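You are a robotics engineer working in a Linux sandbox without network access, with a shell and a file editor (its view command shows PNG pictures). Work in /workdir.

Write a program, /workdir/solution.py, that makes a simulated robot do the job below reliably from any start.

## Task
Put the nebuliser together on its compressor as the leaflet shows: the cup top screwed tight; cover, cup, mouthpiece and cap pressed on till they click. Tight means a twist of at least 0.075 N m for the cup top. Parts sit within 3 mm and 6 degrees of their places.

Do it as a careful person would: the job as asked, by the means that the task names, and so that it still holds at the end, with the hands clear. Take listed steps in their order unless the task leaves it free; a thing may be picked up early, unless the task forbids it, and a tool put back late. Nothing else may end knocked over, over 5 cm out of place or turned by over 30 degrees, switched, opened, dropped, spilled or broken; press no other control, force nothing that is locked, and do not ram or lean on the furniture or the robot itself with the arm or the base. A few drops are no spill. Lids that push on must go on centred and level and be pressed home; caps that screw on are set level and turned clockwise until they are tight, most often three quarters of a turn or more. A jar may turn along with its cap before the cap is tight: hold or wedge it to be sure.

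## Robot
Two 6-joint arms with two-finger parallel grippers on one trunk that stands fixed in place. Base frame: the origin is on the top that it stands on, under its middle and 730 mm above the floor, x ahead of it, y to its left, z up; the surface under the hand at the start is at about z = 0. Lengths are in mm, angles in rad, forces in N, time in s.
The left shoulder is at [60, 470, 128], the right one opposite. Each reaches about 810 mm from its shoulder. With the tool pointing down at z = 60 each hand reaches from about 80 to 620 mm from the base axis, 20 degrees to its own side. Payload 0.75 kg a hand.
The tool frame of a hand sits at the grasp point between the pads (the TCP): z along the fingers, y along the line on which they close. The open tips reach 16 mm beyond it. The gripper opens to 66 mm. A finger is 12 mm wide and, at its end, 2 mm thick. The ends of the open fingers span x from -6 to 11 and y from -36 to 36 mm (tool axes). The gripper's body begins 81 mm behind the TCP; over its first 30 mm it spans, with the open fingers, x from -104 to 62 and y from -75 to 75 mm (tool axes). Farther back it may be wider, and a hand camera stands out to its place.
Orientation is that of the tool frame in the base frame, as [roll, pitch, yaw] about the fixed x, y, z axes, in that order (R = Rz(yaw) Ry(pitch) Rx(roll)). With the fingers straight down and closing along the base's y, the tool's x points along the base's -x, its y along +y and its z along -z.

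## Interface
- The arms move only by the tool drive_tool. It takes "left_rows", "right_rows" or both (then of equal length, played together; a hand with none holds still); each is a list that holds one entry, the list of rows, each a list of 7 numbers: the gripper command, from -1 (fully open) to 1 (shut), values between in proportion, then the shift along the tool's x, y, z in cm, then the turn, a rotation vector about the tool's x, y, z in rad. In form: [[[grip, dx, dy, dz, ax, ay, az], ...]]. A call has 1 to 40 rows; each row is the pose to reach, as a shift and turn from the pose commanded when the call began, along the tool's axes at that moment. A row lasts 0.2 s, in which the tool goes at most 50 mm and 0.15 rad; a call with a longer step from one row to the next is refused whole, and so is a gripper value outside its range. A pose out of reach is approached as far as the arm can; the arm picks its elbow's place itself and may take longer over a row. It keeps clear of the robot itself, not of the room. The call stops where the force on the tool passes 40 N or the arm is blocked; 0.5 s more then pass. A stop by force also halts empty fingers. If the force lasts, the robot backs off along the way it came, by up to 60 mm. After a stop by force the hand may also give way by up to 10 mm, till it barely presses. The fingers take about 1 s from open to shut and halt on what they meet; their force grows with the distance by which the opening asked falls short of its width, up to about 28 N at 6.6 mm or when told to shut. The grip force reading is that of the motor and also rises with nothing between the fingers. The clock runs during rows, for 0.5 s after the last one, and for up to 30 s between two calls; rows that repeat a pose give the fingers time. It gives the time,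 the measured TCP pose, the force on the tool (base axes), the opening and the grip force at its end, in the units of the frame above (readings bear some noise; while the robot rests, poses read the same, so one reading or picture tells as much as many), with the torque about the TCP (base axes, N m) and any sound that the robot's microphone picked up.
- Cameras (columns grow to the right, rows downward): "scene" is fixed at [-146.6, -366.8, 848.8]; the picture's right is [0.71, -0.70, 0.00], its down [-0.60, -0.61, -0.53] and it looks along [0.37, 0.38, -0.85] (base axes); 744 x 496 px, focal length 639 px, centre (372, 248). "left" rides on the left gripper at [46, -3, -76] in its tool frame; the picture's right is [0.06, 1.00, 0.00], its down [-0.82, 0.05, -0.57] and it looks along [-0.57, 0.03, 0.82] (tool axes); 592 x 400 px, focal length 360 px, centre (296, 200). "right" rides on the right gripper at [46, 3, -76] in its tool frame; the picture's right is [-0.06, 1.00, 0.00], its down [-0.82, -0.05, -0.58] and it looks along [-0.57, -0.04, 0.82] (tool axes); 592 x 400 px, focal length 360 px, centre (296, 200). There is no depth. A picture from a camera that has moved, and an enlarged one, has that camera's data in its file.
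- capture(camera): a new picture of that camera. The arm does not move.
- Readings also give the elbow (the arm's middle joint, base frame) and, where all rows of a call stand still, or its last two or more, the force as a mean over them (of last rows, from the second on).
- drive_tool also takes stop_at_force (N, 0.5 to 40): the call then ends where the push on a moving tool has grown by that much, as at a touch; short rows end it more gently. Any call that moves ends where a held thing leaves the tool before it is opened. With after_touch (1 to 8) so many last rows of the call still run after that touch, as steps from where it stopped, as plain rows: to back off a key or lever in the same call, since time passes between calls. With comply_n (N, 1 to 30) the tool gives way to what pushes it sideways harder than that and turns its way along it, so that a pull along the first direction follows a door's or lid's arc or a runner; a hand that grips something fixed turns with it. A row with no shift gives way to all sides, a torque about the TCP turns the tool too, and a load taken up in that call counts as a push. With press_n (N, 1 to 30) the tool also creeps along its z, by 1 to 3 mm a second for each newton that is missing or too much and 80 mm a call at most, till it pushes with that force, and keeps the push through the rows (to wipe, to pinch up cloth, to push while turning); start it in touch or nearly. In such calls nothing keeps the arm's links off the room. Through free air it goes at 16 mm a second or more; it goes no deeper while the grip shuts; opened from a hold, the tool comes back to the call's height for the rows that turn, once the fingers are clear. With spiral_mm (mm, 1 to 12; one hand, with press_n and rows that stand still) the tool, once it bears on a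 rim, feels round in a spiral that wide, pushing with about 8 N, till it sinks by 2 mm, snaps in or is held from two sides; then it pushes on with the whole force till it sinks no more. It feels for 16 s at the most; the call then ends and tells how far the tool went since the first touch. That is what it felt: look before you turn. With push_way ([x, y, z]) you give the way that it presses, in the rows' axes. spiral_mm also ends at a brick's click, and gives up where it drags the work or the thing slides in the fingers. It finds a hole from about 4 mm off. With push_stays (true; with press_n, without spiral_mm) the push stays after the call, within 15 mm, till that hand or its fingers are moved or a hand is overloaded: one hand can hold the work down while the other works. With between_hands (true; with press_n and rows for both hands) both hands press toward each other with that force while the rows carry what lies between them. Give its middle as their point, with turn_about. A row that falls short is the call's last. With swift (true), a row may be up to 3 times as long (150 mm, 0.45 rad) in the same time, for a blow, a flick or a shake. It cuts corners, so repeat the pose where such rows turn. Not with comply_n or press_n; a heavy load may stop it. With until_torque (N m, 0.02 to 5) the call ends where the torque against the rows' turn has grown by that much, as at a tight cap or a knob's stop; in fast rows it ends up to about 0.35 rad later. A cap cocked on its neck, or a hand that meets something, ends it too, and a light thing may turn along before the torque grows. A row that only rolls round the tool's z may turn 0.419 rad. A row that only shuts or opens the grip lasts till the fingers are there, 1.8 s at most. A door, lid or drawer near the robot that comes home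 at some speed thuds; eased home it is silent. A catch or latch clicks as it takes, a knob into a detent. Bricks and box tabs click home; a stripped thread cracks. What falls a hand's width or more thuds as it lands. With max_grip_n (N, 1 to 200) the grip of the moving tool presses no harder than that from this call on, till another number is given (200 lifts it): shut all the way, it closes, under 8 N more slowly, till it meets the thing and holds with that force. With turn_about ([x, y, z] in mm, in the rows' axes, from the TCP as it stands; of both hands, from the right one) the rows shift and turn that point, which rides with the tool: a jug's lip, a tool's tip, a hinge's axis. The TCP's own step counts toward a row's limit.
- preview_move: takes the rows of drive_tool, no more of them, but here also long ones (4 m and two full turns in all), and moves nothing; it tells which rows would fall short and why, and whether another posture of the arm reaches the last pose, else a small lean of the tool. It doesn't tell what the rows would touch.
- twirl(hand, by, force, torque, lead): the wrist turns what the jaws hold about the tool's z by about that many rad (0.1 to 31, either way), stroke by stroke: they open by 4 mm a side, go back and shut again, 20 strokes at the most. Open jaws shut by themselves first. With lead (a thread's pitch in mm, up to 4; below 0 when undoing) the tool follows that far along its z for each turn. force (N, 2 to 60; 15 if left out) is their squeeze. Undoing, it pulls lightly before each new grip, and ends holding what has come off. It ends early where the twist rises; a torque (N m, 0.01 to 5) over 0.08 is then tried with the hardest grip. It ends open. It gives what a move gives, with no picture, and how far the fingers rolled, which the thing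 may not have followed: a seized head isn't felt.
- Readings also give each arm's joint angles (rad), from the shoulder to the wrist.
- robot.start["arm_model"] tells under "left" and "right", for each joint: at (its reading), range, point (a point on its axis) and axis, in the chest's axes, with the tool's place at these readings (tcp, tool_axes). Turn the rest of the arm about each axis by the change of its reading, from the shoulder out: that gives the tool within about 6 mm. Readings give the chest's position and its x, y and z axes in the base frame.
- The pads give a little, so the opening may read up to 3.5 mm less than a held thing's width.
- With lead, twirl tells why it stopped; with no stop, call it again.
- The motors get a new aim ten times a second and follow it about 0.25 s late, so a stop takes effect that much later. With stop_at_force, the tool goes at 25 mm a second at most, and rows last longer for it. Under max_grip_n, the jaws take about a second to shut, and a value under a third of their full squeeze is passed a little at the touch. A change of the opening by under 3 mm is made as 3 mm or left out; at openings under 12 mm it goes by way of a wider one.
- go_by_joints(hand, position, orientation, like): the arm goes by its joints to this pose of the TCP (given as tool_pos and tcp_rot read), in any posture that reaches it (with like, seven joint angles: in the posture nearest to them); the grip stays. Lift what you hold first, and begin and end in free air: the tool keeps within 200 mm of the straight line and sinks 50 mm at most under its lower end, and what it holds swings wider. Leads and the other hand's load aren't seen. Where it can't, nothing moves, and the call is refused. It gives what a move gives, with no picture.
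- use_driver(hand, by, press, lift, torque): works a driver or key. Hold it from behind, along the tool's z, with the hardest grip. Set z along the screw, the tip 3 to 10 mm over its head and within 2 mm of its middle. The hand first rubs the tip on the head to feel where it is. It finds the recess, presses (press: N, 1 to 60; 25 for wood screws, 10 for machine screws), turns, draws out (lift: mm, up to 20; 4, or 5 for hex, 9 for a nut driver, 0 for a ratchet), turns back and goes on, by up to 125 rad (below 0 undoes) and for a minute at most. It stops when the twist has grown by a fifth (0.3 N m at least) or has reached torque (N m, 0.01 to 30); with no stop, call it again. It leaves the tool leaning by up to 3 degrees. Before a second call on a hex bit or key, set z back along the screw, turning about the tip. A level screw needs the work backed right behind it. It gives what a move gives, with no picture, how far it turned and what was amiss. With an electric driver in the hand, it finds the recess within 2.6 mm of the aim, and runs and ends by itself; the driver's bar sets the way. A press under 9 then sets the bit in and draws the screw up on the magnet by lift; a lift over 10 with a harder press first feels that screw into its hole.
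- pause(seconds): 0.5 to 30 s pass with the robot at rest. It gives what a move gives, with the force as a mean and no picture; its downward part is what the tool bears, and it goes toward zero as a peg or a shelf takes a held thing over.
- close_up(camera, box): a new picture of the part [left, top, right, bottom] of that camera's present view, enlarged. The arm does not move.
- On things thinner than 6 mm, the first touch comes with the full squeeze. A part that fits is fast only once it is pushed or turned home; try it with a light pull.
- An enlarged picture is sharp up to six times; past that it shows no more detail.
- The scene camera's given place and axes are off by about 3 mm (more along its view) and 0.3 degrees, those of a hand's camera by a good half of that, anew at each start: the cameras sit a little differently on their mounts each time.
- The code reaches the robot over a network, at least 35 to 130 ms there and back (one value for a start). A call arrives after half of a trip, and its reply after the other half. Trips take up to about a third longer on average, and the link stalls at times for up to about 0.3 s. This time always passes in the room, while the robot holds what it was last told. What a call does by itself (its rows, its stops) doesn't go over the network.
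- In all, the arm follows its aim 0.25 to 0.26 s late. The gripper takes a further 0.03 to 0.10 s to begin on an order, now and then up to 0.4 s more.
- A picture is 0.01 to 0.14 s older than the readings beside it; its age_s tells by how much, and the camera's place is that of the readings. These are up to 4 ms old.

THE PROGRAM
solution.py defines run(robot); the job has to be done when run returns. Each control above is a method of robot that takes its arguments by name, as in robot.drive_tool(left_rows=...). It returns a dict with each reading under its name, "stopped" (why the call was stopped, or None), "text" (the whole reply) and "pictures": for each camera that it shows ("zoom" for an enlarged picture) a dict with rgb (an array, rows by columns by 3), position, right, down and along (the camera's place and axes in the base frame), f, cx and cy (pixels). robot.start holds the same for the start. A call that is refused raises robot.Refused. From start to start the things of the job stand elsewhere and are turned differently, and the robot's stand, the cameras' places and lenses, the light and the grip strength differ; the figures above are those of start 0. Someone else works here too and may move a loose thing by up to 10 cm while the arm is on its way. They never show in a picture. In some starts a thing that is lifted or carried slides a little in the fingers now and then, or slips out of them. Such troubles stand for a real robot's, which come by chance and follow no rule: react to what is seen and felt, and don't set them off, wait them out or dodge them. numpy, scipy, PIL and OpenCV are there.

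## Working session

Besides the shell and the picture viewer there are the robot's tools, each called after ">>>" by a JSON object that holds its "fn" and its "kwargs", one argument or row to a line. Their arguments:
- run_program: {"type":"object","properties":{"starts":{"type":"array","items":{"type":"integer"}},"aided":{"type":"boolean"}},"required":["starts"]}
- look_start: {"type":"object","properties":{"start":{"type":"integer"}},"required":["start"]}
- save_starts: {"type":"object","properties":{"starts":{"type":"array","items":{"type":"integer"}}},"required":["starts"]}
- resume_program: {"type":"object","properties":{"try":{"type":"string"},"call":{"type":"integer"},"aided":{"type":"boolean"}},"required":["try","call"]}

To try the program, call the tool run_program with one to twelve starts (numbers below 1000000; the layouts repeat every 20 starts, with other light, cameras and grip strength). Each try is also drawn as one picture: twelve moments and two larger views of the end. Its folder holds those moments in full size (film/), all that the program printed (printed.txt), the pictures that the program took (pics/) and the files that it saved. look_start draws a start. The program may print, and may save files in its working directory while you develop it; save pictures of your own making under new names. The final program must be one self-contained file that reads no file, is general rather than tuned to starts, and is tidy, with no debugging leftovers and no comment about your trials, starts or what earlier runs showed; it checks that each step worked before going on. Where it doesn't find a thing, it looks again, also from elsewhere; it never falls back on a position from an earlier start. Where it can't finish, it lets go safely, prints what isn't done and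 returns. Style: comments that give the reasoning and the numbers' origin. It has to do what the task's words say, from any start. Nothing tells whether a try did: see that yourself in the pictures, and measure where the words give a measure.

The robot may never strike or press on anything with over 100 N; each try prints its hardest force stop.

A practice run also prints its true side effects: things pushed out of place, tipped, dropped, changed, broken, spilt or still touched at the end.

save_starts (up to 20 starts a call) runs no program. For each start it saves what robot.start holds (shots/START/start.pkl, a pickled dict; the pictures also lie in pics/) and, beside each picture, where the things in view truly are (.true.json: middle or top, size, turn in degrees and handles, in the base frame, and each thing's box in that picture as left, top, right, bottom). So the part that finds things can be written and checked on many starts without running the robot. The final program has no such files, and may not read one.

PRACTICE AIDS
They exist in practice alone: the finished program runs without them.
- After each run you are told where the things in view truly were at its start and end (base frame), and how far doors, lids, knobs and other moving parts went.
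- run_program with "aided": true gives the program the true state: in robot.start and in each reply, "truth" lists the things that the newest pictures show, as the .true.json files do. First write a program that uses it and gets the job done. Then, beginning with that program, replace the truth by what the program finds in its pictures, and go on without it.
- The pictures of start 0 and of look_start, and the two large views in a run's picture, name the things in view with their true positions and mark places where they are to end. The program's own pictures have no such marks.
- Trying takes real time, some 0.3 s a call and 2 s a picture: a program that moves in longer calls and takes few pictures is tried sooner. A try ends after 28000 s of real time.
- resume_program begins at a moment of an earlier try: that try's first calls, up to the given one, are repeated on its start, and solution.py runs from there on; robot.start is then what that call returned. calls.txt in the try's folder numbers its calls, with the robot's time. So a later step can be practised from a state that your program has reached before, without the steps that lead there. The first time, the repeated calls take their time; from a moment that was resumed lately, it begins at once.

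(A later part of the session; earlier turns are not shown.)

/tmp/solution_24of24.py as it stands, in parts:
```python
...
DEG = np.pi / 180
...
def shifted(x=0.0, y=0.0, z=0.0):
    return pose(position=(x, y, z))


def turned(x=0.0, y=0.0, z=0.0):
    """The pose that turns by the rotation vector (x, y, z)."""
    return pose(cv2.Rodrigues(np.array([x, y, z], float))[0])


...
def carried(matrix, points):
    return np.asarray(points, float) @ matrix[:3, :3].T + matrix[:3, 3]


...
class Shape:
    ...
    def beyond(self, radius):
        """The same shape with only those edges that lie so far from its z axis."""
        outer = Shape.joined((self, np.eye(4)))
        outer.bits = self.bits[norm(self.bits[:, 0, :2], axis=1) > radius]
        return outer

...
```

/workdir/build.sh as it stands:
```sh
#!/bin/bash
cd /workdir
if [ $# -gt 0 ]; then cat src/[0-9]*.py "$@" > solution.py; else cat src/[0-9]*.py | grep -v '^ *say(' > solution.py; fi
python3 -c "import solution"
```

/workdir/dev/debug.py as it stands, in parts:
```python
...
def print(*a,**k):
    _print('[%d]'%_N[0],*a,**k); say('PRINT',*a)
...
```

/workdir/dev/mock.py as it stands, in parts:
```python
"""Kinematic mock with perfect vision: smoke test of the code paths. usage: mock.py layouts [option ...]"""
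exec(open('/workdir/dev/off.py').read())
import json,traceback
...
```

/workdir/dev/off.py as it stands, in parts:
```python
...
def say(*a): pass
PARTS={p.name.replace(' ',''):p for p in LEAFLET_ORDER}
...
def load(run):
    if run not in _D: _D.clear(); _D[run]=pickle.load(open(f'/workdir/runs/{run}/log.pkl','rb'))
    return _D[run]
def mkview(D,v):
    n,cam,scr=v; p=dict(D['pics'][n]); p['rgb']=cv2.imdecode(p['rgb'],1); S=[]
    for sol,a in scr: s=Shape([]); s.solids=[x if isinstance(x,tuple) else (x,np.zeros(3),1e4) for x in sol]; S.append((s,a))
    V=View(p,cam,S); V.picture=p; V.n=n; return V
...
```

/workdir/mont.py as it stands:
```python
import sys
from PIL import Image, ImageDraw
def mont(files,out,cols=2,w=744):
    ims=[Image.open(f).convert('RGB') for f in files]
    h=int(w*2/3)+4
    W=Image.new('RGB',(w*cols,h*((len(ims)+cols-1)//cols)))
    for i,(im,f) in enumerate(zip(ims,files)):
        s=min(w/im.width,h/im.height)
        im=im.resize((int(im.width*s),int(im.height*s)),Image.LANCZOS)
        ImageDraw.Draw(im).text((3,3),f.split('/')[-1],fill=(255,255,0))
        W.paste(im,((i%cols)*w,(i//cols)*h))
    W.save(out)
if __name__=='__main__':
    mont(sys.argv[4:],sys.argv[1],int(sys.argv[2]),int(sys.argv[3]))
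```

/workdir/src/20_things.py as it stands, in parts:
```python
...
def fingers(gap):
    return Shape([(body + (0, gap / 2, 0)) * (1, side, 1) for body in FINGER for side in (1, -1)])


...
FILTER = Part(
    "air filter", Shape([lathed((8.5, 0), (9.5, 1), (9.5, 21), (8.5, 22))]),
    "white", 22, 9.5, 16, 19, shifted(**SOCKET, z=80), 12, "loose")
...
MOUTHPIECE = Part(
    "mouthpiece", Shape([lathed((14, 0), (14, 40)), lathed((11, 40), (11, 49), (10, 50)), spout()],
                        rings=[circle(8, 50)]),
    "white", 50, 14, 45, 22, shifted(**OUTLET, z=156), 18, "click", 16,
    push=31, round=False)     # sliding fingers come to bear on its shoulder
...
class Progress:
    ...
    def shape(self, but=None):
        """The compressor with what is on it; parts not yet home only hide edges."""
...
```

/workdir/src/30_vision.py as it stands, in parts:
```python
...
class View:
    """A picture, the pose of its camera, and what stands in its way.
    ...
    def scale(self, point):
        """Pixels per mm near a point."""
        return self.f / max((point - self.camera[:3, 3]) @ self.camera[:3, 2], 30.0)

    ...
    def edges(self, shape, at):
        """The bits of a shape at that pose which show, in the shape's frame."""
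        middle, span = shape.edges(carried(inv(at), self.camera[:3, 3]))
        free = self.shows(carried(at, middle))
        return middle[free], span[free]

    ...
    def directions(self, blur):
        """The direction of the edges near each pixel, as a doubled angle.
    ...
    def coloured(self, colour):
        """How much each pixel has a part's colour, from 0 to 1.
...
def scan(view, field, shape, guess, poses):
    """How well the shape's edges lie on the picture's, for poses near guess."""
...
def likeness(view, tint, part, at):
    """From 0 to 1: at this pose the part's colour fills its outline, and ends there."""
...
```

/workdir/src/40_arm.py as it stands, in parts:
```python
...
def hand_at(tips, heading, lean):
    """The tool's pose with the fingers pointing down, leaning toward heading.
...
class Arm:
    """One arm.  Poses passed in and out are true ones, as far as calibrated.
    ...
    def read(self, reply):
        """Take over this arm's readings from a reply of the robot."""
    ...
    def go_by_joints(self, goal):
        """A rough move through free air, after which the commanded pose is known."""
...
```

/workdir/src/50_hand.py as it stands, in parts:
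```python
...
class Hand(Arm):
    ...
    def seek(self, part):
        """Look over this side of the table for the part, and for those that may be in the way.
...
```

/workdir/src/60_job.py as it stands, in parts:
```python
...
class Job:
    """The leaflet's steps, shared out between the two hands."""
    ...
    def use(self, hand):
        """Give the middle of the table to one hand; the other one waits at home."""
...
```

>>> {"fn": "run_program", "kwargs": {
  "starts": [4000,17701,36122,85243,190564,263785,341106,477327,529948,608269,772490,845611]
}}

```text
start 4000: the program ran to its end; ended at 709 s after 516 calls; force stops 0; side effects: none; picture: runs/037_start4000/film.png
truly, at the start (base frame, mm): nebuliser compressor middle [207.0, -10.0, 49.0], turned -5.0 degrees; air filter middle [243.0, 144.0, 15.0], turned -87.0 degrees; baffle middle [338.0, 235.0, 29.0], turned -87.0 degrees; filter cover middle [242.0, 228.0, 18.0], turned -87.0 degrees; nebuliser cup middle [340.0, 155.0, 32.0], turned -87.0 degrees; cup top middle [297.0, -217.0, 27.0], turned -110.0 degrees; mouthpiece middle [231.0, -282.0, 29.0], turned -110.0 degrees; valve cap middle [201.0, -174.0, 12.0], turned -105.0 degrees; nebuliser leaflet middle [518.0, -62.0, 133.0], turned -89.0 degrees; filter tray middle [292.0, 188.0, 7.0], turned -87.0 degrees; mouthpiece tray middle [238.0, -238.0, 7.0], turned -110.0 degrees
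truly, at the end (base frame, mm): nebuliser compressor middle [210.0, -12.0, 49.0], turned -7.0 degrees; baffle middle [251.0, -17.0, 134.0], turned -126.0 degrees; filter cover middle [166.0, -2.0, 94.0], turned -113.0 degrees; nebuliser cup middle [250.0, -17.0, 112.0], turned -97.0 degrees; cup top middle [250.0, -17.0, 151.0], turned 41.0 degrees; mouthpiece middle [248.0, -39.0, 181.0], turned -7.0 degrees; valve cap middle [250.0, -17.0, 204.0], turned -100.0 degrees; mouthpiece tray middle [238.0, -238.0, 7.0], turned -110.0 degrees; filter tray middle [292.0, 189.0, 7.0], turned -87.0 degrees; nebuliser leaflet middle [518.0, -62.0, 133.0], turned -89.0 degrees
The nebuliser is put together.

start 17701: the program ran to its end; ended at 891 s after 616 calls; force stops 0; side effects: none; picture: runs/037_start17701/film.png
truly, at the start (base frame, mm): nebuliser compressor middle [294.0, -89.0, 49.0], turned -180.0 degrees; air filter middle [287.0, 130.0, 15.0], turned -90.0 degrees; baffle middle [387.0, 216.0, 29.0], turned -90.0 degrees; filter cover middle [291.0, 214.0, 18.0], turned -90.0 degrees; nebuliser cup middle [385.0, 136.0, 32.0], turned -90.0 degrees; cup top middle [357.0, -267.0, 27.0], turned -101.0 degrees; mouthpiece middle [301.0, -342.0, 29.0], turned -101.0 degrees; valve cap middle [256.0, -238.0, 12.0], turned -97.0 degrees; filter tray middle [339.0, 172.0, 7.0], turned -90.0 degrees; mouthpiece tray middle [302.0, -297.0, 7.0], turned -101.0 degrees; nebuliser leaflet middle [579.0, -102.0, 133.0], turned -89.0 degrees
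truly, at the end (base frame, mm): nebuliser compressor middle [295.0, -86.0, 49.0], turned -178.0 degrees; baffle middle [255.0, -88.0, 134.0], turned -124.0 degrees; filter cover middle [340.0, -89.0, 94.0], turned -76.0 degrees; nebuliser cup middle [255.0, -88.0, 112.0], turned -115.0 degrees; cup top middle [255.0, -88.0, 153.0], turned -86.0 degrees; mouthpiece middle [268.0, -105.0, 183.0], turned 36.0 degrees; valve cap middle [256.0, -238.0, 12.0], turned -97.0 degrees; mouthpiece tray middle [302.0, -297.0, 7.0], turned -101.0 degrees; filter tray middle [339.0, 172.0, 7.0], turned -90.0 degrees; nebuliser leaflet middle [579.0, -102.0, 133.0], turned -89.0 degrees
With the filter cover: the compressor is no longer where it was
With the mouthpiece: it sits 0.2 mm and 28 degrees off its place
With the mouthpiece: it sits 0.4 mm and 28 degrees off its place
With the mouthpiece: it sits 0.4 mm and 25 degrees off its place
With the mouthpiece: it sits 0.7 mm and 27 degrees off its place
With the mouthpiece: it sits 1.0 mm and 28 degrees off its place
With the mouthpiece: it sits 1.0 mm and 26 degrees off its place
With the mouthpiece: it sits 1.1 mm and 26 degrees off its place
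Not done: mouthpiece, valve cap

start 36122: the program ran to its end; ended at 644 s after 468 calls; force stops 0; side effects: none; picture: runs/037_start36122/film.png
truly, at the start (base frame, mm): nebuliser compressor middle [273.0, -58.0, 49.0], turned -64.0 degrees; air filter middle [287.0, 149.0, 15.0], turned -89.0 degrees; baffle middle [385.0, 237.0, 29.0], turned -89.0 degrees; filter cover middle [289.0, 233.0, 18.0], turned -89.0 degrees; nebuliser cup middle [385.0, 157.0, 32.0], turned -89.0 degrees; cup top middle [343.0, -248.0, 27.0], turned -94.0 degrees; mouthpiece middle [297.0, -329.0, 29.0], turned -94.0 degrees; valve cap middle [240.0, -232.0, 12.0], turned -90.0 degrees; filter tray middle [338.0, 192.0, 7.0], turned -89.0 degrees; mouthpiece tray middle [292.0, -284.0, 7.0], turned -94.0 degrees; nebuliser leaflet middle [614.0, -12.0, 133.0], turned -89.0 degrees
truly, at the end (base frame, mm): nebuliser compressor middle [272.0, -58.0, 49.0], turned -64.0 degrees; baffle middle [290.0, -94.0, 134.0], turned -92.0 degrees; filter cover middle [257.0, -15.0, 94.0], turned -111.0 degrees; nebuliser cup middle [290.0, -94.0, 112.0], turned -113.0 degrees; cup top middle [290.0, -94.0, 151.0], turned 127.0 degrees; mouthpiece middle [270.0, -104.0, 181.0], turned -64.0 degrees; valve cap middle [290.0, -94.0, 204.0], turned -94.0 degrees; mouthpiece tray middle [292.0, -284.0, 7.0], turned -94.0 degrees; filter tray middle [337.0, 193.0, 7.0], turned -89.0 degrees
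The nebuliser is put together.

start 85243: the program ran to its end; ended at 720 s after 507 calls; force stops 0; side effects: none; picture: runs/037_start85243/film.png
truly, at the start (base frame, mm): nebuliser compressor middle [161.0, -5.0, 49.0], turned -119.0 degrees; air filter middle [136.0, 178.0, 15.0], turned -90.0 degrees; baffle middle [236.0, 264.0, 29.0], turned -90.0 degrees; filter cover middle [140.0, 262.0, 18.0], turned -90.0 degrees; nebuliser cup middle [234.0, 184.0, 32.0], turned -90.0 degrees; cup top middle [222.0, -182.0, 27.0], turned -90.0 degrees; mouthpiece middle [182.0, -267.0, 29.0], turned -90.0 degrees; valve cap middle [117.0, -174.0, 12.0], turned -85.0 degrees; nebuliser leaflet middle [437.0, 61.0, 133.0], turned -97.0 degrees; filter tray middle [188.0, 220.0, 7.0], turned -90.0 degrees; mouthpiece tray middle [174.0, -223.0, 7.0], turned -90.0 degrees
truly, at the end (base frame, mm): nebuliser compressor middle [160.0, -5.0, 49.0], turned -119.0 degrees; baffle middle [141.0, -41.0, 134.0], turned -121.0 degrees; filter cover middle [186.0, 32.0, 94.0], turned -95.0 degrees; nebuliser cup middle [141.0, -40.0, 112.0], turned -113.0 degrees; cup top middle [141.0, -40.0, 151.0], turned 77.0 degrees; mouthpiece middle [122.0, -30.0, 181.0], turned -118.0 degrees; valve cap middle [141.0, -40.0, 204.0], turned -85.0 degrees; filter tray middle [188.0, 220.0, 7.0], turned -90.0 degrees; mouthpiece tray middle [174.0, -222.0, 7.0], turned -90.0 degrees; nebuliser leaflet middle [437.0, 61.0, 133.0], turned -97.0 degrees
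The nebuliser is put together.

start 190564: the program ran to its end; ended at 715 s after 465 calls; force stops 0; side effects: none; picture: runs/037_start190564/film.png
truly, at the start (base frame, mm): nebuliser compressor middle [185.0, -64.0, 49.0], turned -112.0 degrees; air filter middle [211.0, 172.0, 15.0], turned -95.0 degrees; baffle middle [318.0, 249.0, 29.0], turned -95.0 degrees; filter cover middle [222.0, 255.0, 18.0], turned -95.0 degrees; nebuliser cup middle [309.0, 170.0, 32.0], turned -95.0 degrees; cup top middle [286.0, -250.0, 27.0], turned -90.0 degrees; mouthpiece middle [246.0, -334.0, 29.0], turned -90.0 degrees; valve cap middle [182.0, -242.0, 12.0], turned -86.0 degrees; filter tray middle [266.0, 209.0, 7.0], turned -95.0 degrees; nebuliser leaflet middle [467.0, -146.0, 133.0], turned -92.0 degrees; mouthpiece tray middle [238.0, -290.0, 7.0], turned -90.0 degrees
truly, at the end (base frame, mm): nebuliser compressor middle [185.0, -64.0, 49.0], turned -112.0 degrees; baffle middle [170.0, -101.0, 134.0], turned -107.0 degrees; filter cover middle [207.0, -24.0, 94.0], turned -116.0 degrees; nebuliser cup middle [170.0, -101.0, 112.0], turned -125.0 degrees; cup top middle [170.0, -101.0, 151.0], turned 89.0 degrees; mouthpiece middle [150.0, -92.0, 182.0], turned -113.0 degrees; valve cap middle [170.0, -100.0, 204.0], turned -71.0 degrees; mouthpiece tray middle [238.0, -290.0, 7.0], turned -90.0 degrees; filter tray middle [266.0, 209.0, 7.0], turned -95.0 degrees; nebuliser leaflet middle [467.0, -146.0, 133.0], turned -92.0 degrees
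The nebuliser is put together.

start 263785: the program ran to its end; ended at 708 s after 492 calls; force stops 0; side effects: none; picture: runs/037_start263785/film.png
truly, at the start (base frame, mm): nebuliser compressor middle [182.0, -8.0, 49.0], turned 91.0 degrees; air filter middle [149.0, 166.0, 15.0], turned -96.0 degrees; baffle middle [257.0, 242.0, 29.0], turned -96.0 degrees; filter cover middle [161.0, 249.0, 18.0], turned -96.0 degrees; nebuliser cup middle [247.0, 162.0, 32.0], turned -96.0 degrees; cup top middle [204.0, -216.0, 27.0], turned -106.0 degrees; mouthpiece middle [142.0, -285.0, 29.0], turned -106.0 degrees; valve cap middle [106.0, -178.0, 12.0], turned -102.0 degrees; nebuliser leaflet middle [472.0, 6.0, 133.0], turned -93.0 degrees; filter tray middle [204.0, 203.0, 7.0], turned -96.0 degrees; mouthpiece tray middle [147.0, -241.0, 7.0], turned -106.0 degrees
truly, at the end (base frame, mm): nebuliser compressor middle [182.0, -8.0, 49.0], turned 91.0 degrees; baffle middle [182.0, 32.0, 134.0], turned -135.0 degrees; filter cover middle [178.0, -53.0, 94.0], turned -109.0 degrees; nebuliser cup middle [182.0, 32.0, 112.0], turned -112.0 degrees; cup top middle [182.0, 32.0, 151.0], turned 90.0 degrees; mouthpiece middle [204.0, 32.0, 181.0], turned 90.0 degrees; valve cap middle [182.0, 32.0, 204.0], turned -116.0 degrees; mouthpiece tray middle [147.0, -240.0, 7.0], turned -106.0 degrees; filter tray middle [204.0, 203.0, 7.0], turned -96.0 degrees; nebuliser leaflet middle [472.0, 6.0, 133.0], turned -93.0 degrees
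The nebuliser is put together.

start 341106: the program ran to its end; ended at 736 s after 512 calls; force stops 0; side effects: none; picture: runs/037_start341106/film.png
truly, at the start (base frame, mm): nebuliser compressor middle [174.0, -75.0, 49.0], turned 170.0 degrees; air filter middle [200.0, 152.0, 15.0], turned -86.0 degrees; baffle middle [295.0, 244.0, 29.0], turned -86.0 degrees; filter cover middle [199.0, 236.0, 18.0], turned -86.0 degrees; nebuliser cup middle [298.0, 164.0, 32.0], turned -86.0 degrees; cup top middle [328.0, -287.0, 27.0], turned -97.0 degrees; mouthpiece middle [278.0, -365.0, 29.0], turned -97.0 degrees; valve cap middle [226.0, -265.0, 12.0], turned -93.0 degrees; nebuliser leaflet middle [496.0, 32.0, 133.0], turned -93.0 degrees; filter tray middle [249.0, 198.0, 7.0], turned -86.0 degrees; mouthpiece tray middle [275.0, -320.0, 7.0], turned -97.0 degrees
truly, at the end (base frame, mm): nebuliser compressor middle [174.0, -75.0, 49.0], turned 170.0 degrees; baffle middle [135.0, -69.0, 134.0], turned -124.0 degrees; filter cover middle [218.0, -88.0, 94.0], turned -99.0 degrees; nebuliser cup middle [135.0, -68.0, 112.0], turned -123.0 degrees; cup top middle [135.0, -68.0, 151.0], turned 162.0 degrees; mouthpiece middle [138.0, -47.0, 181.0], turned 170.0 degrees; valve cap middle [135.0, -68.0, 204.0], turned -64.0 degrees; mouthpiece tray middle [276.0, -321.0, 7.0], turned -97.0 degrees; filter tray middle [249.0, 198.0, 7.0], turned -86.0 degrees; nebuliser leaflet middle [496.0, 32.0, 133.0], turned -93.0 degrees
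The nebuliser is put together.

start 477327: the program ran to its end; ended at 736 s after 497 calls; force stops 0; side effects: none; picture: runs/037_start477327/film.png
truly, at the start (base frame, mm): nebuliser compressor middle [320.0, -76.0, 49.0], turned -84.0 degrees; air filter middle [295.0, 170.0, 15.0], turned -85.0 degrees; baffle middle [387.0, 264.0, 29.0], turned -85.0 degrees; filter cover middle [292.0, 254.0, 18.0], turned -85.0 degrees; nebuliser cup middle [392.0, 184.0, 32.0], turned -85.0 degrees; cup top middle [403.0, -294.0, 27.0], turned -98.0 degrees; mouthpiece middle [353.0, -371.0, 29.0], turned -98.0 degrees; valve cap middle [301.0, -271.0, 12.0], turned -93.0 degrees; filter tray middle [343.0, 216.0, 7.0], turned -85.0 degrees; mouthpiece tray middle [350.0, -327.0, 7.0], turned -98.0 degrees; nebuliser leaflet middle [610.0, 33.0, 133.0], turned -83.0 degrees
truly, at the end (base frame, mm): nebuliser compressor middle [320.0, -76.0, 49.0], turned -83.0 degrees; baffle middle [325.0, -116.0, 134.0], turned -88.0 degrees; filter cover middle [320.0, -31.0, 94.0], turned -107.0 degrees; nebuliser cup middle [325.0, -116.0, 112.0], turned -81.0 degrees; cup top middle [325.0, -116.0, 151.0], turned 128.0 degrees; mouthpiece middle [303.0, -118.0, 181.0], turned -84.0 degrees; valve cap middle [325.0, -116.0, 204.0], turned -79.0 degrees; mouthpiece tray middle [350.0, -327.0, 7.0], turned -98.0 degrees; filter tray middle [343.0, 216.0, 7.0], turned -85.0 degrees
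The nebuliser is put together.

start 529948: the program ran to its end; ended at 687 s after 494 calls; force stops 0; side effects: none; picture: runs/037_start529948/film.png
truly, at the start (base frame, mm): nebuliser compressor middle [213.0, -18.0, 49.0], turned -130.0 degrees; air filter middle [249.0, 174.0, 15.0], turned -83.0 degrees; baffle middle [337.0, 272.0, 29.0], turned -83.0 degrees; filter cover middle [242.0, 258.0, 18.0], turned -83.0 degrees; nebuliser cup middle [345.0, 192.0, 32.0], turned -83.0 degrees; cup top middle [351.0, -234.0, 27.0], turned -93.0 degrees; mouthpiece middle [307.0, -316.0, 29.0], turned -93.0 degrees; valve cap middle [247.0, -220.0, 12.0], turned -89.0 degrees; filter tray middle [295.0, 222.0, 7.0], turned -83.0 degrees; mouthpiece tray middle [301.0, -272.0, 7.0], turned -93.0 degrees; nebuliser leaflet middle [545.0, 7.0, 133.0], turned -88.0 degrees
truly, at the end (base frame, mm): nebuliser compressor middle [267.0, 3.0, 49.0], turned -129.0 degrees; baffle middle [241.0, -29.0, 134.0], turned -118.0 degrees; filter cover middle [299.0, 34.0, 94.0], turned -95.0 degrees; nebuliser cup middle [241.0, -28.0, 112.0], turned -97.0 degrees; cup top middle [241.0, -28.0, 151.0], turned 145.0 degrees; mouthpiece middle [224.0, -14.0, 181.0], turned -129.0 degrees; valve cap middle [241.0, -28.0, 204.0], turned -74.0 degrees; mouthpiece tray middle [301.0, -272.0, 7.0], turned -93.0 degrees; filter tray middle [295.0, 222.0, 7.0], turned -83.0 degrees
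With the air filter: the views of the compressor do not agree
The nebuliser is put together.

start 608269: the program ran to its end; ended at 820 s after 538 calls; force stops 0; side effects: none; picture: runs/037_start608269/film.png
truly, at the start (base frame, mm): nebuliser compressor middle [205.0, -86.0, 49.0], turned -87.0 degrees; air filter middle [212.0, 164.0, 15.0], turned -90.0 degrees; baffle middle [312.0, 250.0, 29.0], turned -90.0 degrees; filter cover middle [216.0, 248.0, 18.0], turned -90.0 degrees; nebuliser cup middle [310.0, 170.0, 32.0], turned -90.0 degrees; cup top middle [292.0, -250.0, 27.0], turned -88.0 degrees; mouthpiece middle [255.0, -335.0, 29.0], turned -88.0 degrees; valve cap middle [188.0, -245.0, 12.0], turned -84.0 degrees; filter tray middle [264.0, 206.0, 7.0], turned -90.0 degrees; mouthpiece tray middle [245.0, -291.0, 7.0], turned -88.0 degrees; nebuliser leaflet middle [519.0, -18.0, 133.0], turned -94.0 degrees
truly, at the end (base frame, mm): nebuliser compressor middle [205.0, -87.0, 49.0], turned -87.0 degrees; baffle middle [207.0, -127.0, 134.0], turned -94.0 degrees; filter cover middle [208.0, -42.0, 94.0], turned -108.0 degrees; nebuliser cup middle [207.0, -127.0, 112.0], turned -91.0 degrees; cup top middle [207.0, -127.0, 151.0], turned 100.0 degrees; mouthpiece middle [185.0, -128.0, 181.0], turned -87.0 degrees; valve cap middle [207.0, -127.0, 204.0], turned -100.0 degrees; mouthpiece tray middle [246.0, -291.0, 7.0], turned -88.0 degrees; filter tray middle [264.0, 207.0, 7.0], turned -90.0 degrees
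The nebuliser is put together.

start 772490: the program ran to its end; ended at 722 s after 508 calls; force stops 0; side effects: none; picture: runs/037_start772490/film.png
truly, at the start (base frame, mm): nebuliser compressor middle [369.0, -68.0, 49.0], turned -75.0 degrees; air filter middle [310.0, 165.0, 15.0], turned -80.0 degrees; baffle middle [393.0, 268.0, 29.0], turned -80.0 degrees; filter cover middle [299.0, 249.0, 18.0], turned -80.0 degrees; nebuliser cup middle [406.0, 189.0, 32.0], turned -80.0 degrees; cup top middle [389.0, -288.0, 27.0], turned -100.0 degrees; mouthpiece middle [335.0, -363.0, 29.0], turned -100.0 degrees; valve cap middle [288.0, -261.0, 12.0], turned -96.0 degrees; filter tray middle [354.0, 216.0, 7.0], turned -80.0 degrees; mouthpiece tray middle [335.0, -319.0, 7.0], turned -100.0 degrees; nebuliser leaflet middle [603.0, -153.0, 133.0], turned -93.0 degrees
truly, at the end (base frame, mm): nebuliser compressor middle [369.0, -70.0, 49.0], turned -76.0 degrees; baffle middle [380.0, -109.0, 134.0], turned -76.0 degrees; filter cover middle [363.0, -25.0, 94.0], turned -100.0 degrees; nebuliser cup middle [379.0, -108.0, 112.0], turned -73.0 degrees; cup top middle [379.0, -108.0, 151.0], turned 98.0 degrees; mouthpiece middle [358.0, -114.0, 181.0], turned -76.0 degrees; valve cap middle [379.0, -109.0, 204.0], turned -90.0 degrees; mouthpiece tray middle [335.0, -319.0, 7.0], turned -100.0 degrees; filter tray middle [354.0, 216.0, 7.0], turned -79.0 degrees; nebuliser leaflet middle [603.0, -153.0, 133.0], turned -93.0 degrees
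The nebuliser is put together.

start 845611: the program ran to its end; ended at 119 s after 36 calls; force stops 0; side effects: none; picture: runs/037_start845611/film.png
truly, at the start (base frame, mm): nebuliser compressor middle [155.0, -9.0, 49.0], turned -88.0 degrees; air filter middle [79.0, 159.0, 15.0], turned -92.0 degrees; baffle middle [182.0, 242.0, 29.0], turned -92.0 degrees; filter cover middle [86.0, 243.0, 18.0], turned -92.0 degrees; nebuliser cup middle [177.0, 162.0, 32.0], turned -92.0 degrees; cup top middle [162.0, -215.0, 27.0], turned -99.0 degrees; mouthpiece middle [110.0, -292.0, 29.0], turned -99.0 degrees; valve cap middle [60.0, -191.0, 12.0], turned -94.0 degrees; nebuliser leaflet middle [386.0, -23.0, 133.0], turned -96.0 degrees; filter tray middle [132.0, 199.0, 7.0], turned -92.0 degrees; mouthpiece tray middle [108.0, -247.0, 7.0], turned -99.0 degrees
truly, at the end (base frame, mm): nebuliser compressor middle [155.0, -9.0, 49.0], turned -88.0 degrees; air filter middle [79.0, 159.0, 15.0], turned -92.0 degrees; baffle middle [182.0, 242.0, 29.0], turned -92.0 degrees; filter cover middle [86.0, 243.0, 18.0], turned -92.0 degrees; nebuliser cup middle [177.0, 162.0, 32.0], turned -92.0 degrees; cup top middle [162.0, -215.0, 27.0], turned -99.0 degrees; mouthpiece middle [110.0, -292.0, 29.0], turned -99.0 degrees; valve cap middle [60.0, -191.0, 12.0], turned -94.0 degrees; mouthpiece tray middle [108.0, -247.0, 7.0], turned -99.0 degrees; filter tray middle [132.0, 199.0, 7.0], turned -92.0 degrees; nebuliser leaflet middle [386.0, -23.0, 133.0], turned -96.0 degrees
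With the air filter: the left hand has no way to bring the air filter to its seat
With the air filter: the left hand has no way to bring the air filter to its seat
With the air filter: the left hand has no way to bring the air filter to its seat
With the air filter: the left hand has no way to bring the air filter to its seat
With the air filter: the left hand has no way to bring the air filter to its seat
With the air filter: the left hand has no way to bring the air filter to its seat
With the air filter: the left hand has no way to bring the air filter to its seat
Not done: air filter, filter cover, cup, baffle, cup top, mouthpiece, valve cap
```

```bash
cd /workdir && ls runs/037_start845611/pics | grep png | tr '\n' ' '; echo; ls runs/037_start17701/pics | grep png | tail -52 | tr '\n' ' '; P=runs/037_start845611/pics; python3 mont.py pics/m.png 4 420 $(ls $P/*left.png | tail -12)
```

```text
000_left.png 000_right.png 000_scene.png 005_left.png 007_left.png 010_left.png 012_left.png 015_left.png 017_left.png 020_left.png 023_left.png 025_left.png 028_left.png 030_left.png 033_left.png 035_left.png 
471_zoom.png 473_zoom.png 475_zoom.png 483_right.png 484_zoom.png 496_zoom.png 498_zoom.png 500_zoom.png 506_right.png 507_zoom.png 510_right.png 511_zoom.png 522_zoom.png 524_zoom.png 526_zoom.png 532_right.png 533_zoom.png 536_right.png 537_zoom.png 549_zoom.png 551_zoom.png 553_zoom.png 558_right.png 559_zoom.png 562_right.png 563_zoom.png 574_zoom.png 576_zoom.png 578_zoom.png 585_right.png 586_zoom.png 589_right.png 590_zoom.png 602_zoom.png 604_zoom.png 606_zoom.png 612_right.png 613_zoom.png 616_right.png 617_zoom.png 630_zoom.png 632_zoom.png 634_zoom.png 640_right.png 641_zoom.png 644_right.png 645_zoom.png 657_zoom.png 659_zoom.png 661_zoom.png 667_right.png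 668_zoom.png 
```

View /workdir/pics/m.png

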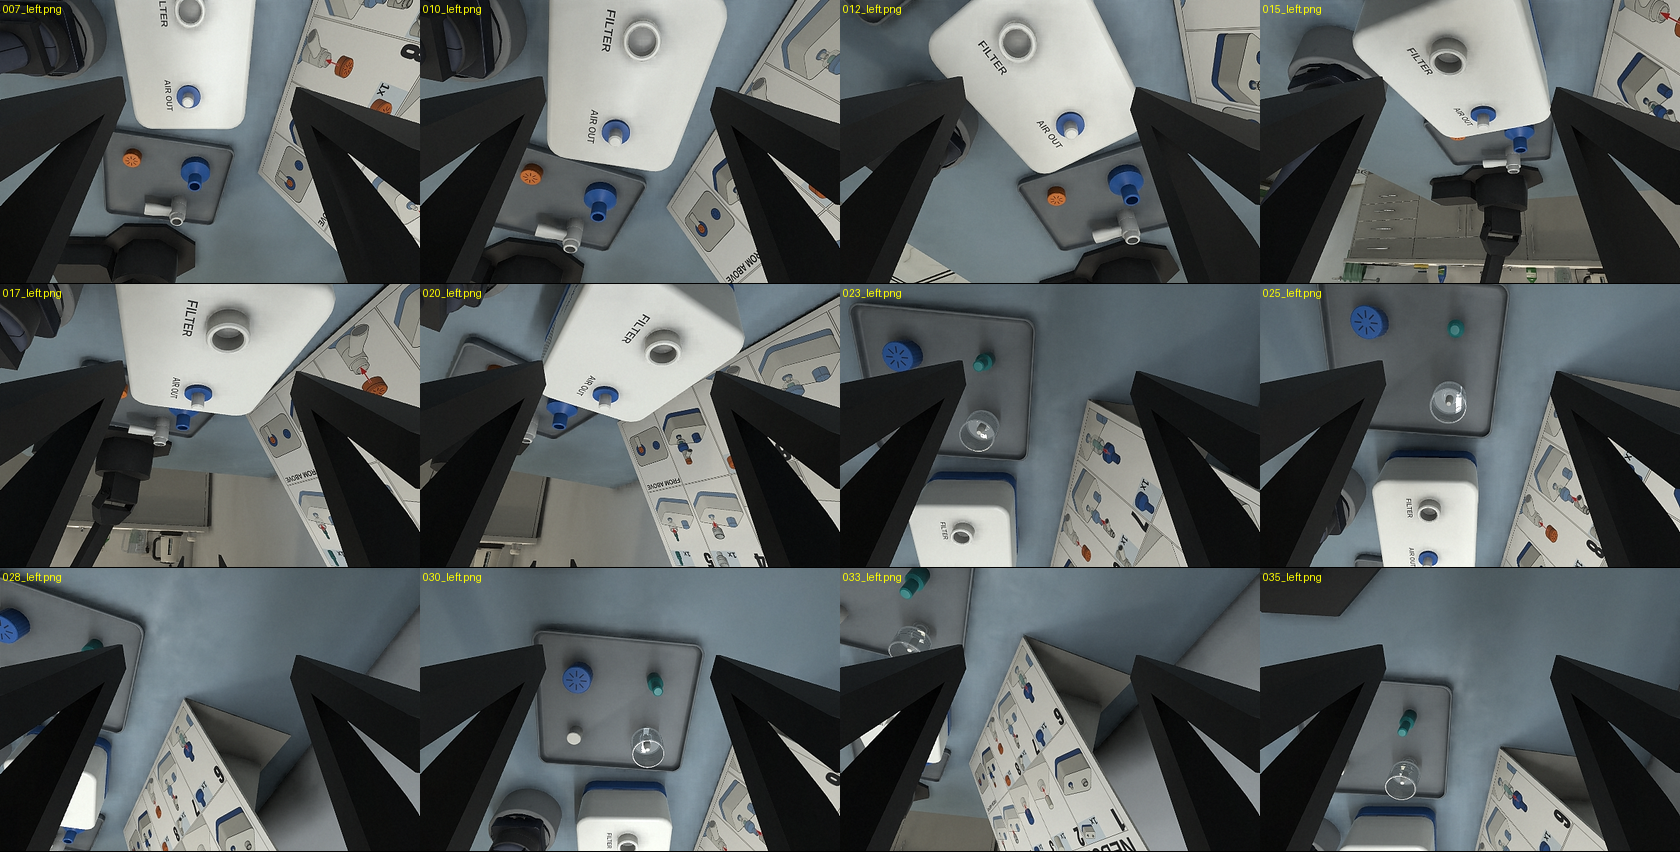

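```bash
cd /workdir && P=runs/037_start17701/pics; ls $P | grep png | awk -F_ '$1>375 && $1<476' | tr '\n' ' '; python3 mont.py pics/m.png 4 420 $(ls $P/*.png | awk -F/ '{split($4,a,"_"); if (a[1]>405 && a[1]<456) print}' | head -6) $P/475_zoom.png $P/484_zoom.png $P/496_zoom.png $P/507_zoom.png $P/533_zoom.png $P/559_zoom.png
```

```text
412_right.png 414_right.png 416_right.png 418_right.png 420_right.png 422_right.png 424_right.png 427_right.png 428_zoom.png 431_right.png 436_zoom.png 442_right.png 444_zoom.png 459_zoom.png 461_zoom.png 463_zoom.png 465_zoom.png 467_zoom.png 469_zoom.png 471_zoom.png 473_zoom.png 475_zoom.png 
```

View /workdir/pics/m.png

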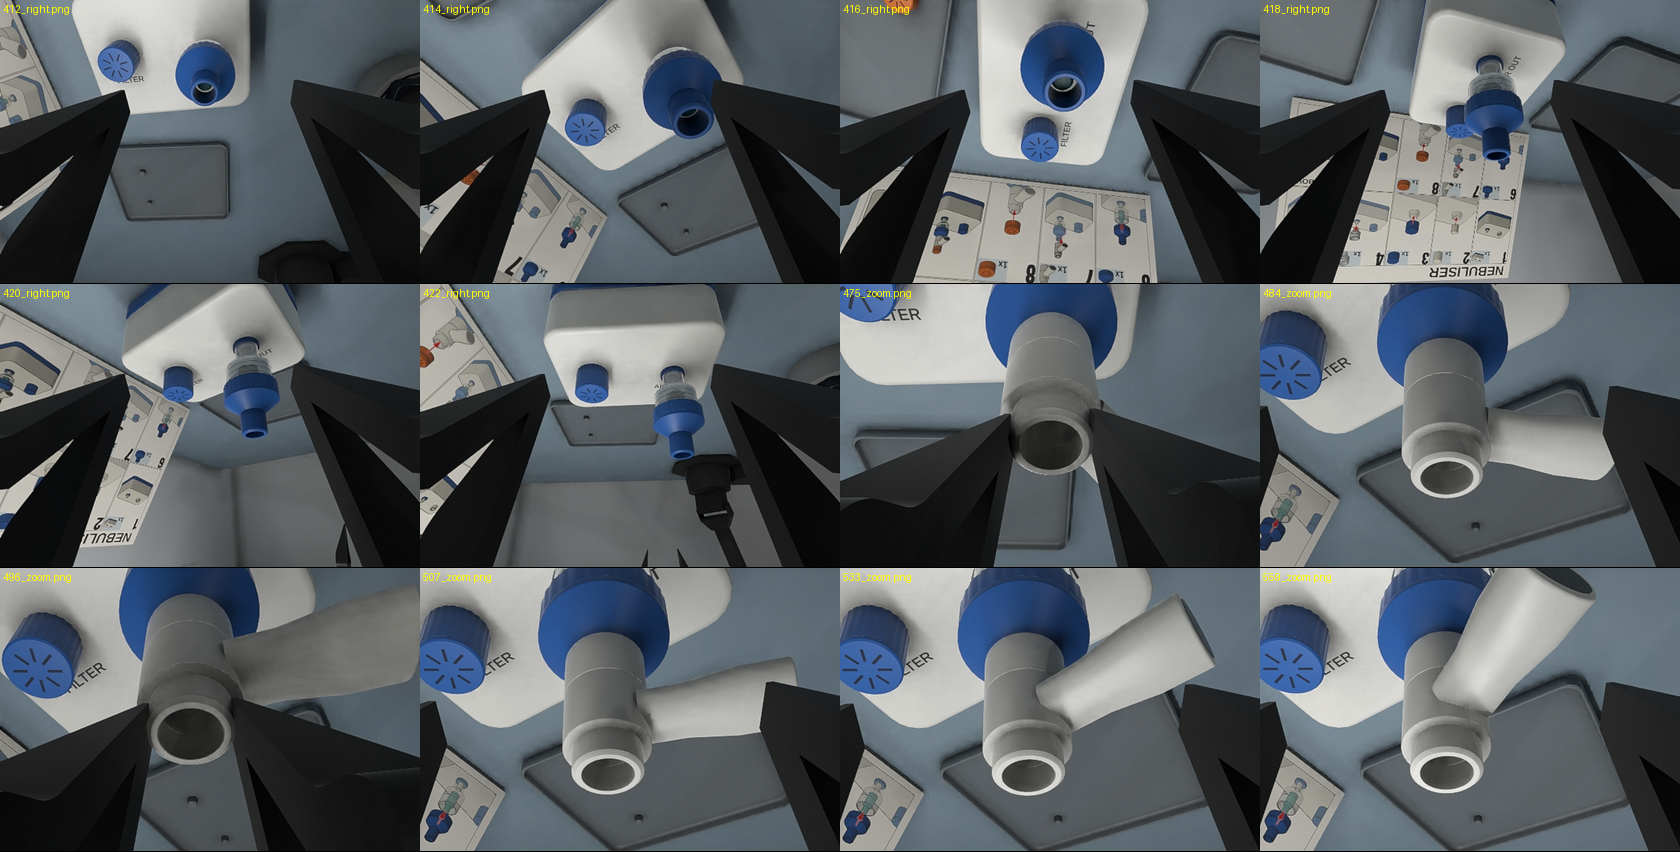

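```bash
cd /workdir && P=runs/037_start17701/pics; python3 mont.py pics/m.png 3 440 $P/431_right.png $P/436_zoom.png $P/442_right.png $P/444_zoom.png $P/459_zoom.png $P/467_zoom.png
```

```text
(no output)
```

View /workdir/pics/m.png

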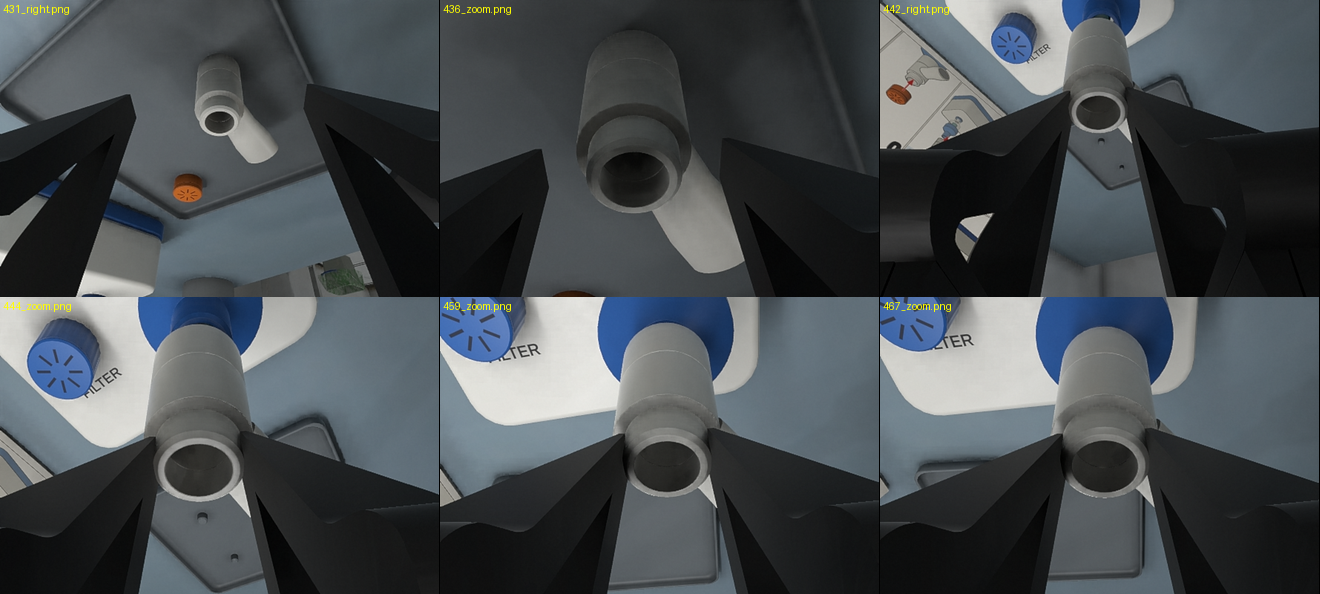

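```bash
cd /workdir && cat > dev/spin2.py <<'E'
exec(open('/workdir/dev/off.py').read())
import os
part=MOUTHPIECE; sp=part.shape.beyond(part.radius+3)
class R: start=pickle.load(open('/workdir/shots/1/start.pkl','rb'))
A=Arm(R,'right')
for lean in (12,24,36):
    o=[]
    for a in range(-180,180,10):
        t=hand_at((0,0,45),0,lean*DEG); v=View(R.start['pictures']['right'],t@A.mount,[(fingers(20.5),t)])
        o.append('%d:%d'%(a,len(v.edges(sp,turned(z=(a+90)*DEG))[0])))
    print(lean,*o)
rows=[]
for d in sorted(glob.glob('/workdir/runs/03[012]*')):
    run=os.path.basename(d); D=load(run); F={}
    for f in D['fits']:
        if f['name']=='mouthpiece' and f['reach']==1.0: F[f['views'][-1][0]]=f
    seen=set()
    for n,f in F.items():
        kind={2:'grasp',.7:'insp'}.get(f['slack'][0]) or ('hold' if f['slack'][2]==.7 else 'roll')
        if kind in seen: continue
        seen.add(kind); v=mkview(D,f['views'][-1]); at=f['pose']
        field=v.directions({'grasp':3,'insp':5,'hold':6,'roll':5}[kind]/6*v.scale(carried(at,part.shape.bits[:,0]).mean(0)))
        an=np.arange(-180,180,3.); S=np.array([(scan(v,field,sp,p,p[None])[0],len(v.edges(sp,p)[0])) for p in (at@turned(z=a*DEG) for a in an)])
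        rows.append((run,n,kind,S))
pickle.dump(rows,open('/tmp/spin.pkl','wb'))
an=np.arange(-180,180,3.)
for kind in('grasp','hold','roll','insp'):
    r=[x[3] for x in rows if x[2]==kind]
    print(kind,'true',np.sort([S[60,0] for S in r])[[0,1,2,3,5,10,18,-1]],'n',np.sort([S[60,1] for S in r])[[0,1,2,3,5,10,18,-1]],'\n   false near',np.sort([S[(abs(an)>8)&(abs(an)<25),0].max() for S in r])[[18,-5,-3,-2,-1]],'far',np.sort([S[abs(an)>25,0].max() for S in r])[[18,-5,-3,-2,-1]])
    M=[S[:,0]*np.sqrt(S[:,1]) for S in r]
    print('   merit true',np.sort([m[60] for m in M])[[0,1,2,3,5,10,18,-1]],'false',np.sort([m[abs(an)>8].max() for m in M])[[18,-5,-3,-2,-1]])
E
python3 dev/spin2.py
```

```text
12 -180:15 -170:15 -160:18 -150:21 -140:26 -130:37 -120:46 -110:63 -100:64 -90:54 -80:40 -70:33 -60:26 -50:8 -40:8 -30:21 -20:28 -10:36 0:57 10:31 20:25 30:13 40:5 50:11 60:28 70:35 80:42 90:58 100:63 110:50 120:40 130:29 140:23 150:18 160:16 170:15
24 -180:15 -170:16 -160:18 -150:21 -140:25 -130:36 -120:44 -110:60 -100:66 -90:61 -80:46 -70:36 -60:31 -50:19 -40:11 -30:15 -20:22 -10:29 0:43 10:26 20:19 30:10 40:11 50:24 60:32 70:38 80:52 90:62 100:67 110:48 120:38 130:27 140:22 150:18 160:16 170:15
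36 -180:17 -170:18 -160:19 -150:22 -140:26 -130:37 -120:45 -110:61 -100:64 -90:64 -80:58 -70:41 -60:35 -50:28 -40:20 -30:14 -20:13 -10:19 0:27 10:15 20:14 30:13 40:25 50:30 60:37 70:47 80:60 90:64 100:64 110:46 120:37 130:28 140:22 150:19 160:17 170:17
grasp true [0.37 0.37 0.39 0.39 0.51 0.55 0.69 0.91] n [18. 19. 20. 20. 21. 31. 38. 65.] 
   false near [0.11 0.14 0.15 0.16 0.18] far [0.11 0.16 0.21 0.21 0.23]
   merit true [2.22 2.25 2.29 2.66 3.   3.1  3.62 6.87] false [0.63 0.95 1.09 1.13 1.24]
hold true [0.51 0.54 0.54 0.56 0.58 0.62 0.7  0.95] n [18. 19. 19. 19. 21. 28. 34. 66.] 
   false near [0.27 0.37 0.42 0.42 0.46] far [0.41 0.53 0.55 0.55 0.68]
   merit true [2.72 2.77 2.85 2.92 3.07 3.23 3.96 6.88] false [1.95 2.54 2.93 3.41 3.97]
roll true [0.42 0.44 0.47 0.47 0.53 0.6  0.68 0.95] n [18. 19. 19. 20. 21. 28. 35. 65.] 
   false near [0.21 0.28 0.34 0.36 0.4 ] far [0.31 0.44 0.46 0.5  0.51]
   merit true [2.35 2.44 2.45 2.58 2.72 3.18 3.95 6.59] false [1.45 2.05 2.17 2.26 2.49]
insp true [0.57 0.59 0.61 0.69 0.71 0.75 0.77 0.85] n [35. 37. 38. 38. 50. 51. 59. 93.] 
   false near [0.32 0.4  0.42 0.42 0.47] far [0.27 0.37 0.39 0.4  0.46]
   merit true [4.36 4.54 4.63 4.89 5.15 5.45 5.85 7.69] false [2.58 3.05 3.37 3.45 3.48]
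```

```bash
cd /workdir && cat > dev/x_first.py <<'E'

def run(robot):
    J=Job(robot)
    for h in J.hands: h.go_by_joints(h.home)
    H=J.use(J.hands[0]); H.seek(FILTER); print({p.name:a[:3,3] for p,a in H.loose.items()})
E
./build.sh dev/x_first.py dev/debug.py
```

```text
(no output)
```

>>> {"fn": "run_program", "kwargs": {
  "starts": [845611],
  "aided": true
}}

```text
start 845611: the program ran to its end; ended at 53 s after 30 calls; force stops 0; side effects: none; picture: runs/038_start845611/film.png
truly, at the start (base frame, mm): nebuliser compressor middle [155.0, -9.0, 49.0], turned -88.0 degrees; air filter middle [79.0, 159.0, 15.0], turned -92.0 degrees; baffle middle [182.0, 242.0, 29.0], turned -92.0 degrees; filter cover middle [86.0, 243.0, 18.0], turned -92.0 degrees; nebuliser cup middle [177.0, 162.0, 32.0], turned -92.0 degrees; cup top middle [162.0, -215.0, 27.0], turned -99.0 degrees; mouthpiece middle [110.0, -292.0, 29.0], turned -99.0 degrees; valve cap middle [60.0, -191.0, 12.0], turned -94.0 degrees; nebuliser leaflet middle [386.0, -23.0, 133.0], turned -96.0 degrees; filter tray middle [132.0, 199.0, 7.0], turned -92.0 degrees; mouthpiece tray middle [108.0, -247.0, 7.0], turned -99.0 degrees
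truly, at the end (base frame, mm): nebuliser compressor middle [155.0, -9.0, 49.0], turned -88.0 degrees; air filter middle [79.0, 159.0, 15.0], turned -92.0 degrees; baffle middle [182.0, 242.0, 29.0], turned -92.0 degrees; filter cover middle [86.0, 243.0, 18.0], turned -92.0 degrees; nebuliser cup middle [177.0, 162.0, 32.0], turned -92.0 degrees; cup top middle [162.0, -215.0, 27.0], turned -99.0 degrees; mouthpiece middle [110.0, -292.0, 29.0], turned -99.0 degrees; valve cap middle [60.0, -191.0, 12.0], turned -94.0 degrees; filter tray middle [132.0, 199.0, 7.0], turned -92.0 degrees; nebuliser leaflet middle [386.0, -23.0, 133.0], turned -96.0 degrees; mouthpiece tray middle [108.0, -247.0, 7.0], turned -99.0 degrees
[30] {'filter cover': array([ 83.72, 243.67,   3.67]), 'cup': array([175.63, 162.94,   2.24]), 'baffle': array([179.82, 243.07,   3.45]), 'air filter': array([ 77.14, 159.6 ,   3.62])}
[30] cpu 10 wall 38
```

```bash
cd /workdir && grep -v travel runs/038_start845611/say.txt | cut -c1-260
```

```text
[8] cal 0.85 [1.01 0.75]
[10] cal 0.87 [1.07 1.07 0.73]
[12] cal 0.81 [1.38 1.45 0.82 0.63]
[14] cal 0.85 [1.65 1.57 0.82 0.83 0.66]
[16] cal 0.83 [1.34 1.55 0.76 0.67 0.97 0.95]
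[16] errors [ 0.   -0.04  0.29 -0.93  1.08 -1.29  0.12 -0.08  0.19] [ 0.01  0.09 -0.13] [153.48  -8.24   0.  ] -87.97
[18] spot air filter None filter cover [ 83.19 243.71   3.36] 0.72 0.78 cup [174.74 162.45   1.49] 3.42 0.82 baffle [179.24 243.17   3.68] -0.3 0.87
[20] spot air filter None filter cover [ 83.72 243.67   3.67] -0.48 0.79 cup [175.63 162.94   2.24] -1.03 0.77 baffle [179.82 243.07   3.45] -0.02 0.7
[22] spot air filter [158.45 113.89   3.82] -0.33 0.55
[24] spot air filter [ 77.   159.85   4.01] 0.22 0.9
[26] spot air filter [170.73 141.34   3.97] 0.05 0.65
[28] spot air filter [313.72 191.6    3.9 ] 0.08 0.56
[30] spot air filter [ 77.14 159.6    3.62] -0.91 0.72
[30] PRINT {'filter cover': array([ 83.72, 243.67,   3.67]), 'cup': array([175.63, 162.94,   2.24]), 'baffle': array([179.82, 243.07,   3.45]), 'air filter': array([ 77.14, 159.6 ,   3.62])}
[30] PRINT cpu 10 wall 38
```

```bash
cd /workdir && cat > dev/finds.py <<'E'
exec(open('/workdir/dev/off.py').read())
import os
R={}
for d in sorted(sum([glob.glob(f'/workdir/runs/{p}*') for p in sys.argv[1:]],[])):
    run=os.path.basename(d); D=load(run); T={}; TT=[]
    for name,kw,r in D['log']:
        T={**T,**{t['name'].replace('nebuliser ',''):t for t in r.get('truth') or []}}; TT.append(T)
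    for m in re.finditer(r'\[(\d+)\] spot (.*)',open(d+'/say.txt').read()):
        n=int(m[1]); v=None
        for q in re.finditer(r'([a-z][a-z ]+?) \[([^\]]*)\] (\S+) (\S+)',re.sub(r'[a-z][a-z ]+ None ?','',m[2])):
            p=PARTS[q[1].replace(' ','')]; at=shifted(*map(float,q[2].split()))@turned(z=float(q[3])*DEG)
            v=v or mkview(D,D['views'][n]); t=TT[n-1].get(p.name)
            c=carried(at,(0,0 if p.round else -22,0))[:2]; ok=t is not None and norm(c-t['centre'][:2])<19
            R.setdefault((p.name,bool(v.camera[2,3]>240),bool(ok)),[]).append((float(q[4]),likeness(v,v.coloured(p.colour),p,at),run,n))
for k in sorted(R):
    a=np.array([r[:2] for r in R[k]]); f=(lambda x:np.sort(x)[[0,1,2,len(x)//10,len(x)//2]]) if k[2] else (lambda x:x)
    print(k,len(a),'sup',f(a[:,0]),'like',f(a[:,1]))
E
python3 dev/finds.py 029 030 031 032 038
```

```text
('air filter', False, False) 1 sup [0.64] like [0.56]
('air filter', False, True) 51 sup [0.69 0.69 0.73 0.77 0.87] like [0.22 0.36 0.4  0.43 0.52]
('air filter', True, False) 11 sup [0.77 0.63 0.62 0.73 0.76 0.83 0.76 0.61 0.55 0.65 0.56] like [0.65 0.3  0.29 0.64 0.74 0.76 0.82 0.68 0.3  0.26 0.31]
('air filter', True, True) 64 sup [0.68 0.72 0.74 0.77 0.88] like [0.44 0.46 0.53 0.59 0.68]
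('baffle', False, False) 1 sup [0.95] like [0.92]
('baffle', False, True) 46 sup [0.83 0.88 0.9  0.91 0.94] like [0.82 0.88 0.93 0.95 0.98]
('baffle', True, False) 2 sup [0.75 0.7 ] like [0.65 0.91]
('baffle', True, True) 79 sup [0.56 0.57 0.59 0.69 0.82] like [0.32 0.34 0.64 0.81 0.9 ]
('cup', False, False) 2 sup [0.66 0.63] like [1. 1.]
('cup', False, True) 47 sup [0.59 0.63 0.65 0.67 0.74] like [1. 1. 1. 1. 1.]
('cup', True, False) 9 sup [0.72 0.64 0.56 0.65 0.75 0.63 0.77 0.68 0.62] like [1. 1. 1. 1. 1. 1. 1. 1. 1.]
('cup', True, True) 73 sup [0.57 0.57 0.58 0.62 0.73] like [1. 1. 1. 1. 1.]
('cup top', False, True) 48 sup [0.83 0.89 0.9  0.92 0.95] like [0.86 0.86 0.98 0.99 1.  ]
('cup top', True, True) 62 sup [0.72 0.73 0.73 0.79 0.87] like [0.93 0.94 0.94 0.95 0.97]
('filter cover', False, True) 48 sup [0.82 0.83 0.85 0.88 0.94] like [0.55 0.67 0.72 0.74 0.96]
('filter cover', True, False) 3 sup [0.82 0.8  0.89] like [0.83 0.82 0.52]
('filter cover', True, True) 70 sup [0.57 0.6  0.63 0.72 0.79] like [0.42 0.52 0.52 0.78 0.97]
('mouthpiece', False, True) 48 sup [0.73 0.75 0.77 0.78 0.84] like [0.37 0.39 0.4  0.41 0.54]
('mouthpiece', True, True) 62 sup [0.55 0.71 0.71 0.74 0.81] like [0.52 0.52 0.62 0.71 0.81]
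('valve cap', False, True) 48 sup [0.89 0.92 0.92 0.93 0.96] like [0.97 0.97 0.98 0.99 1.  ]
('valve cap', True, True) 62 sup [0.71 0.72 0.73 0.74 0.85] like [0.97 0.97 0.97 0.98 1.  ]
```

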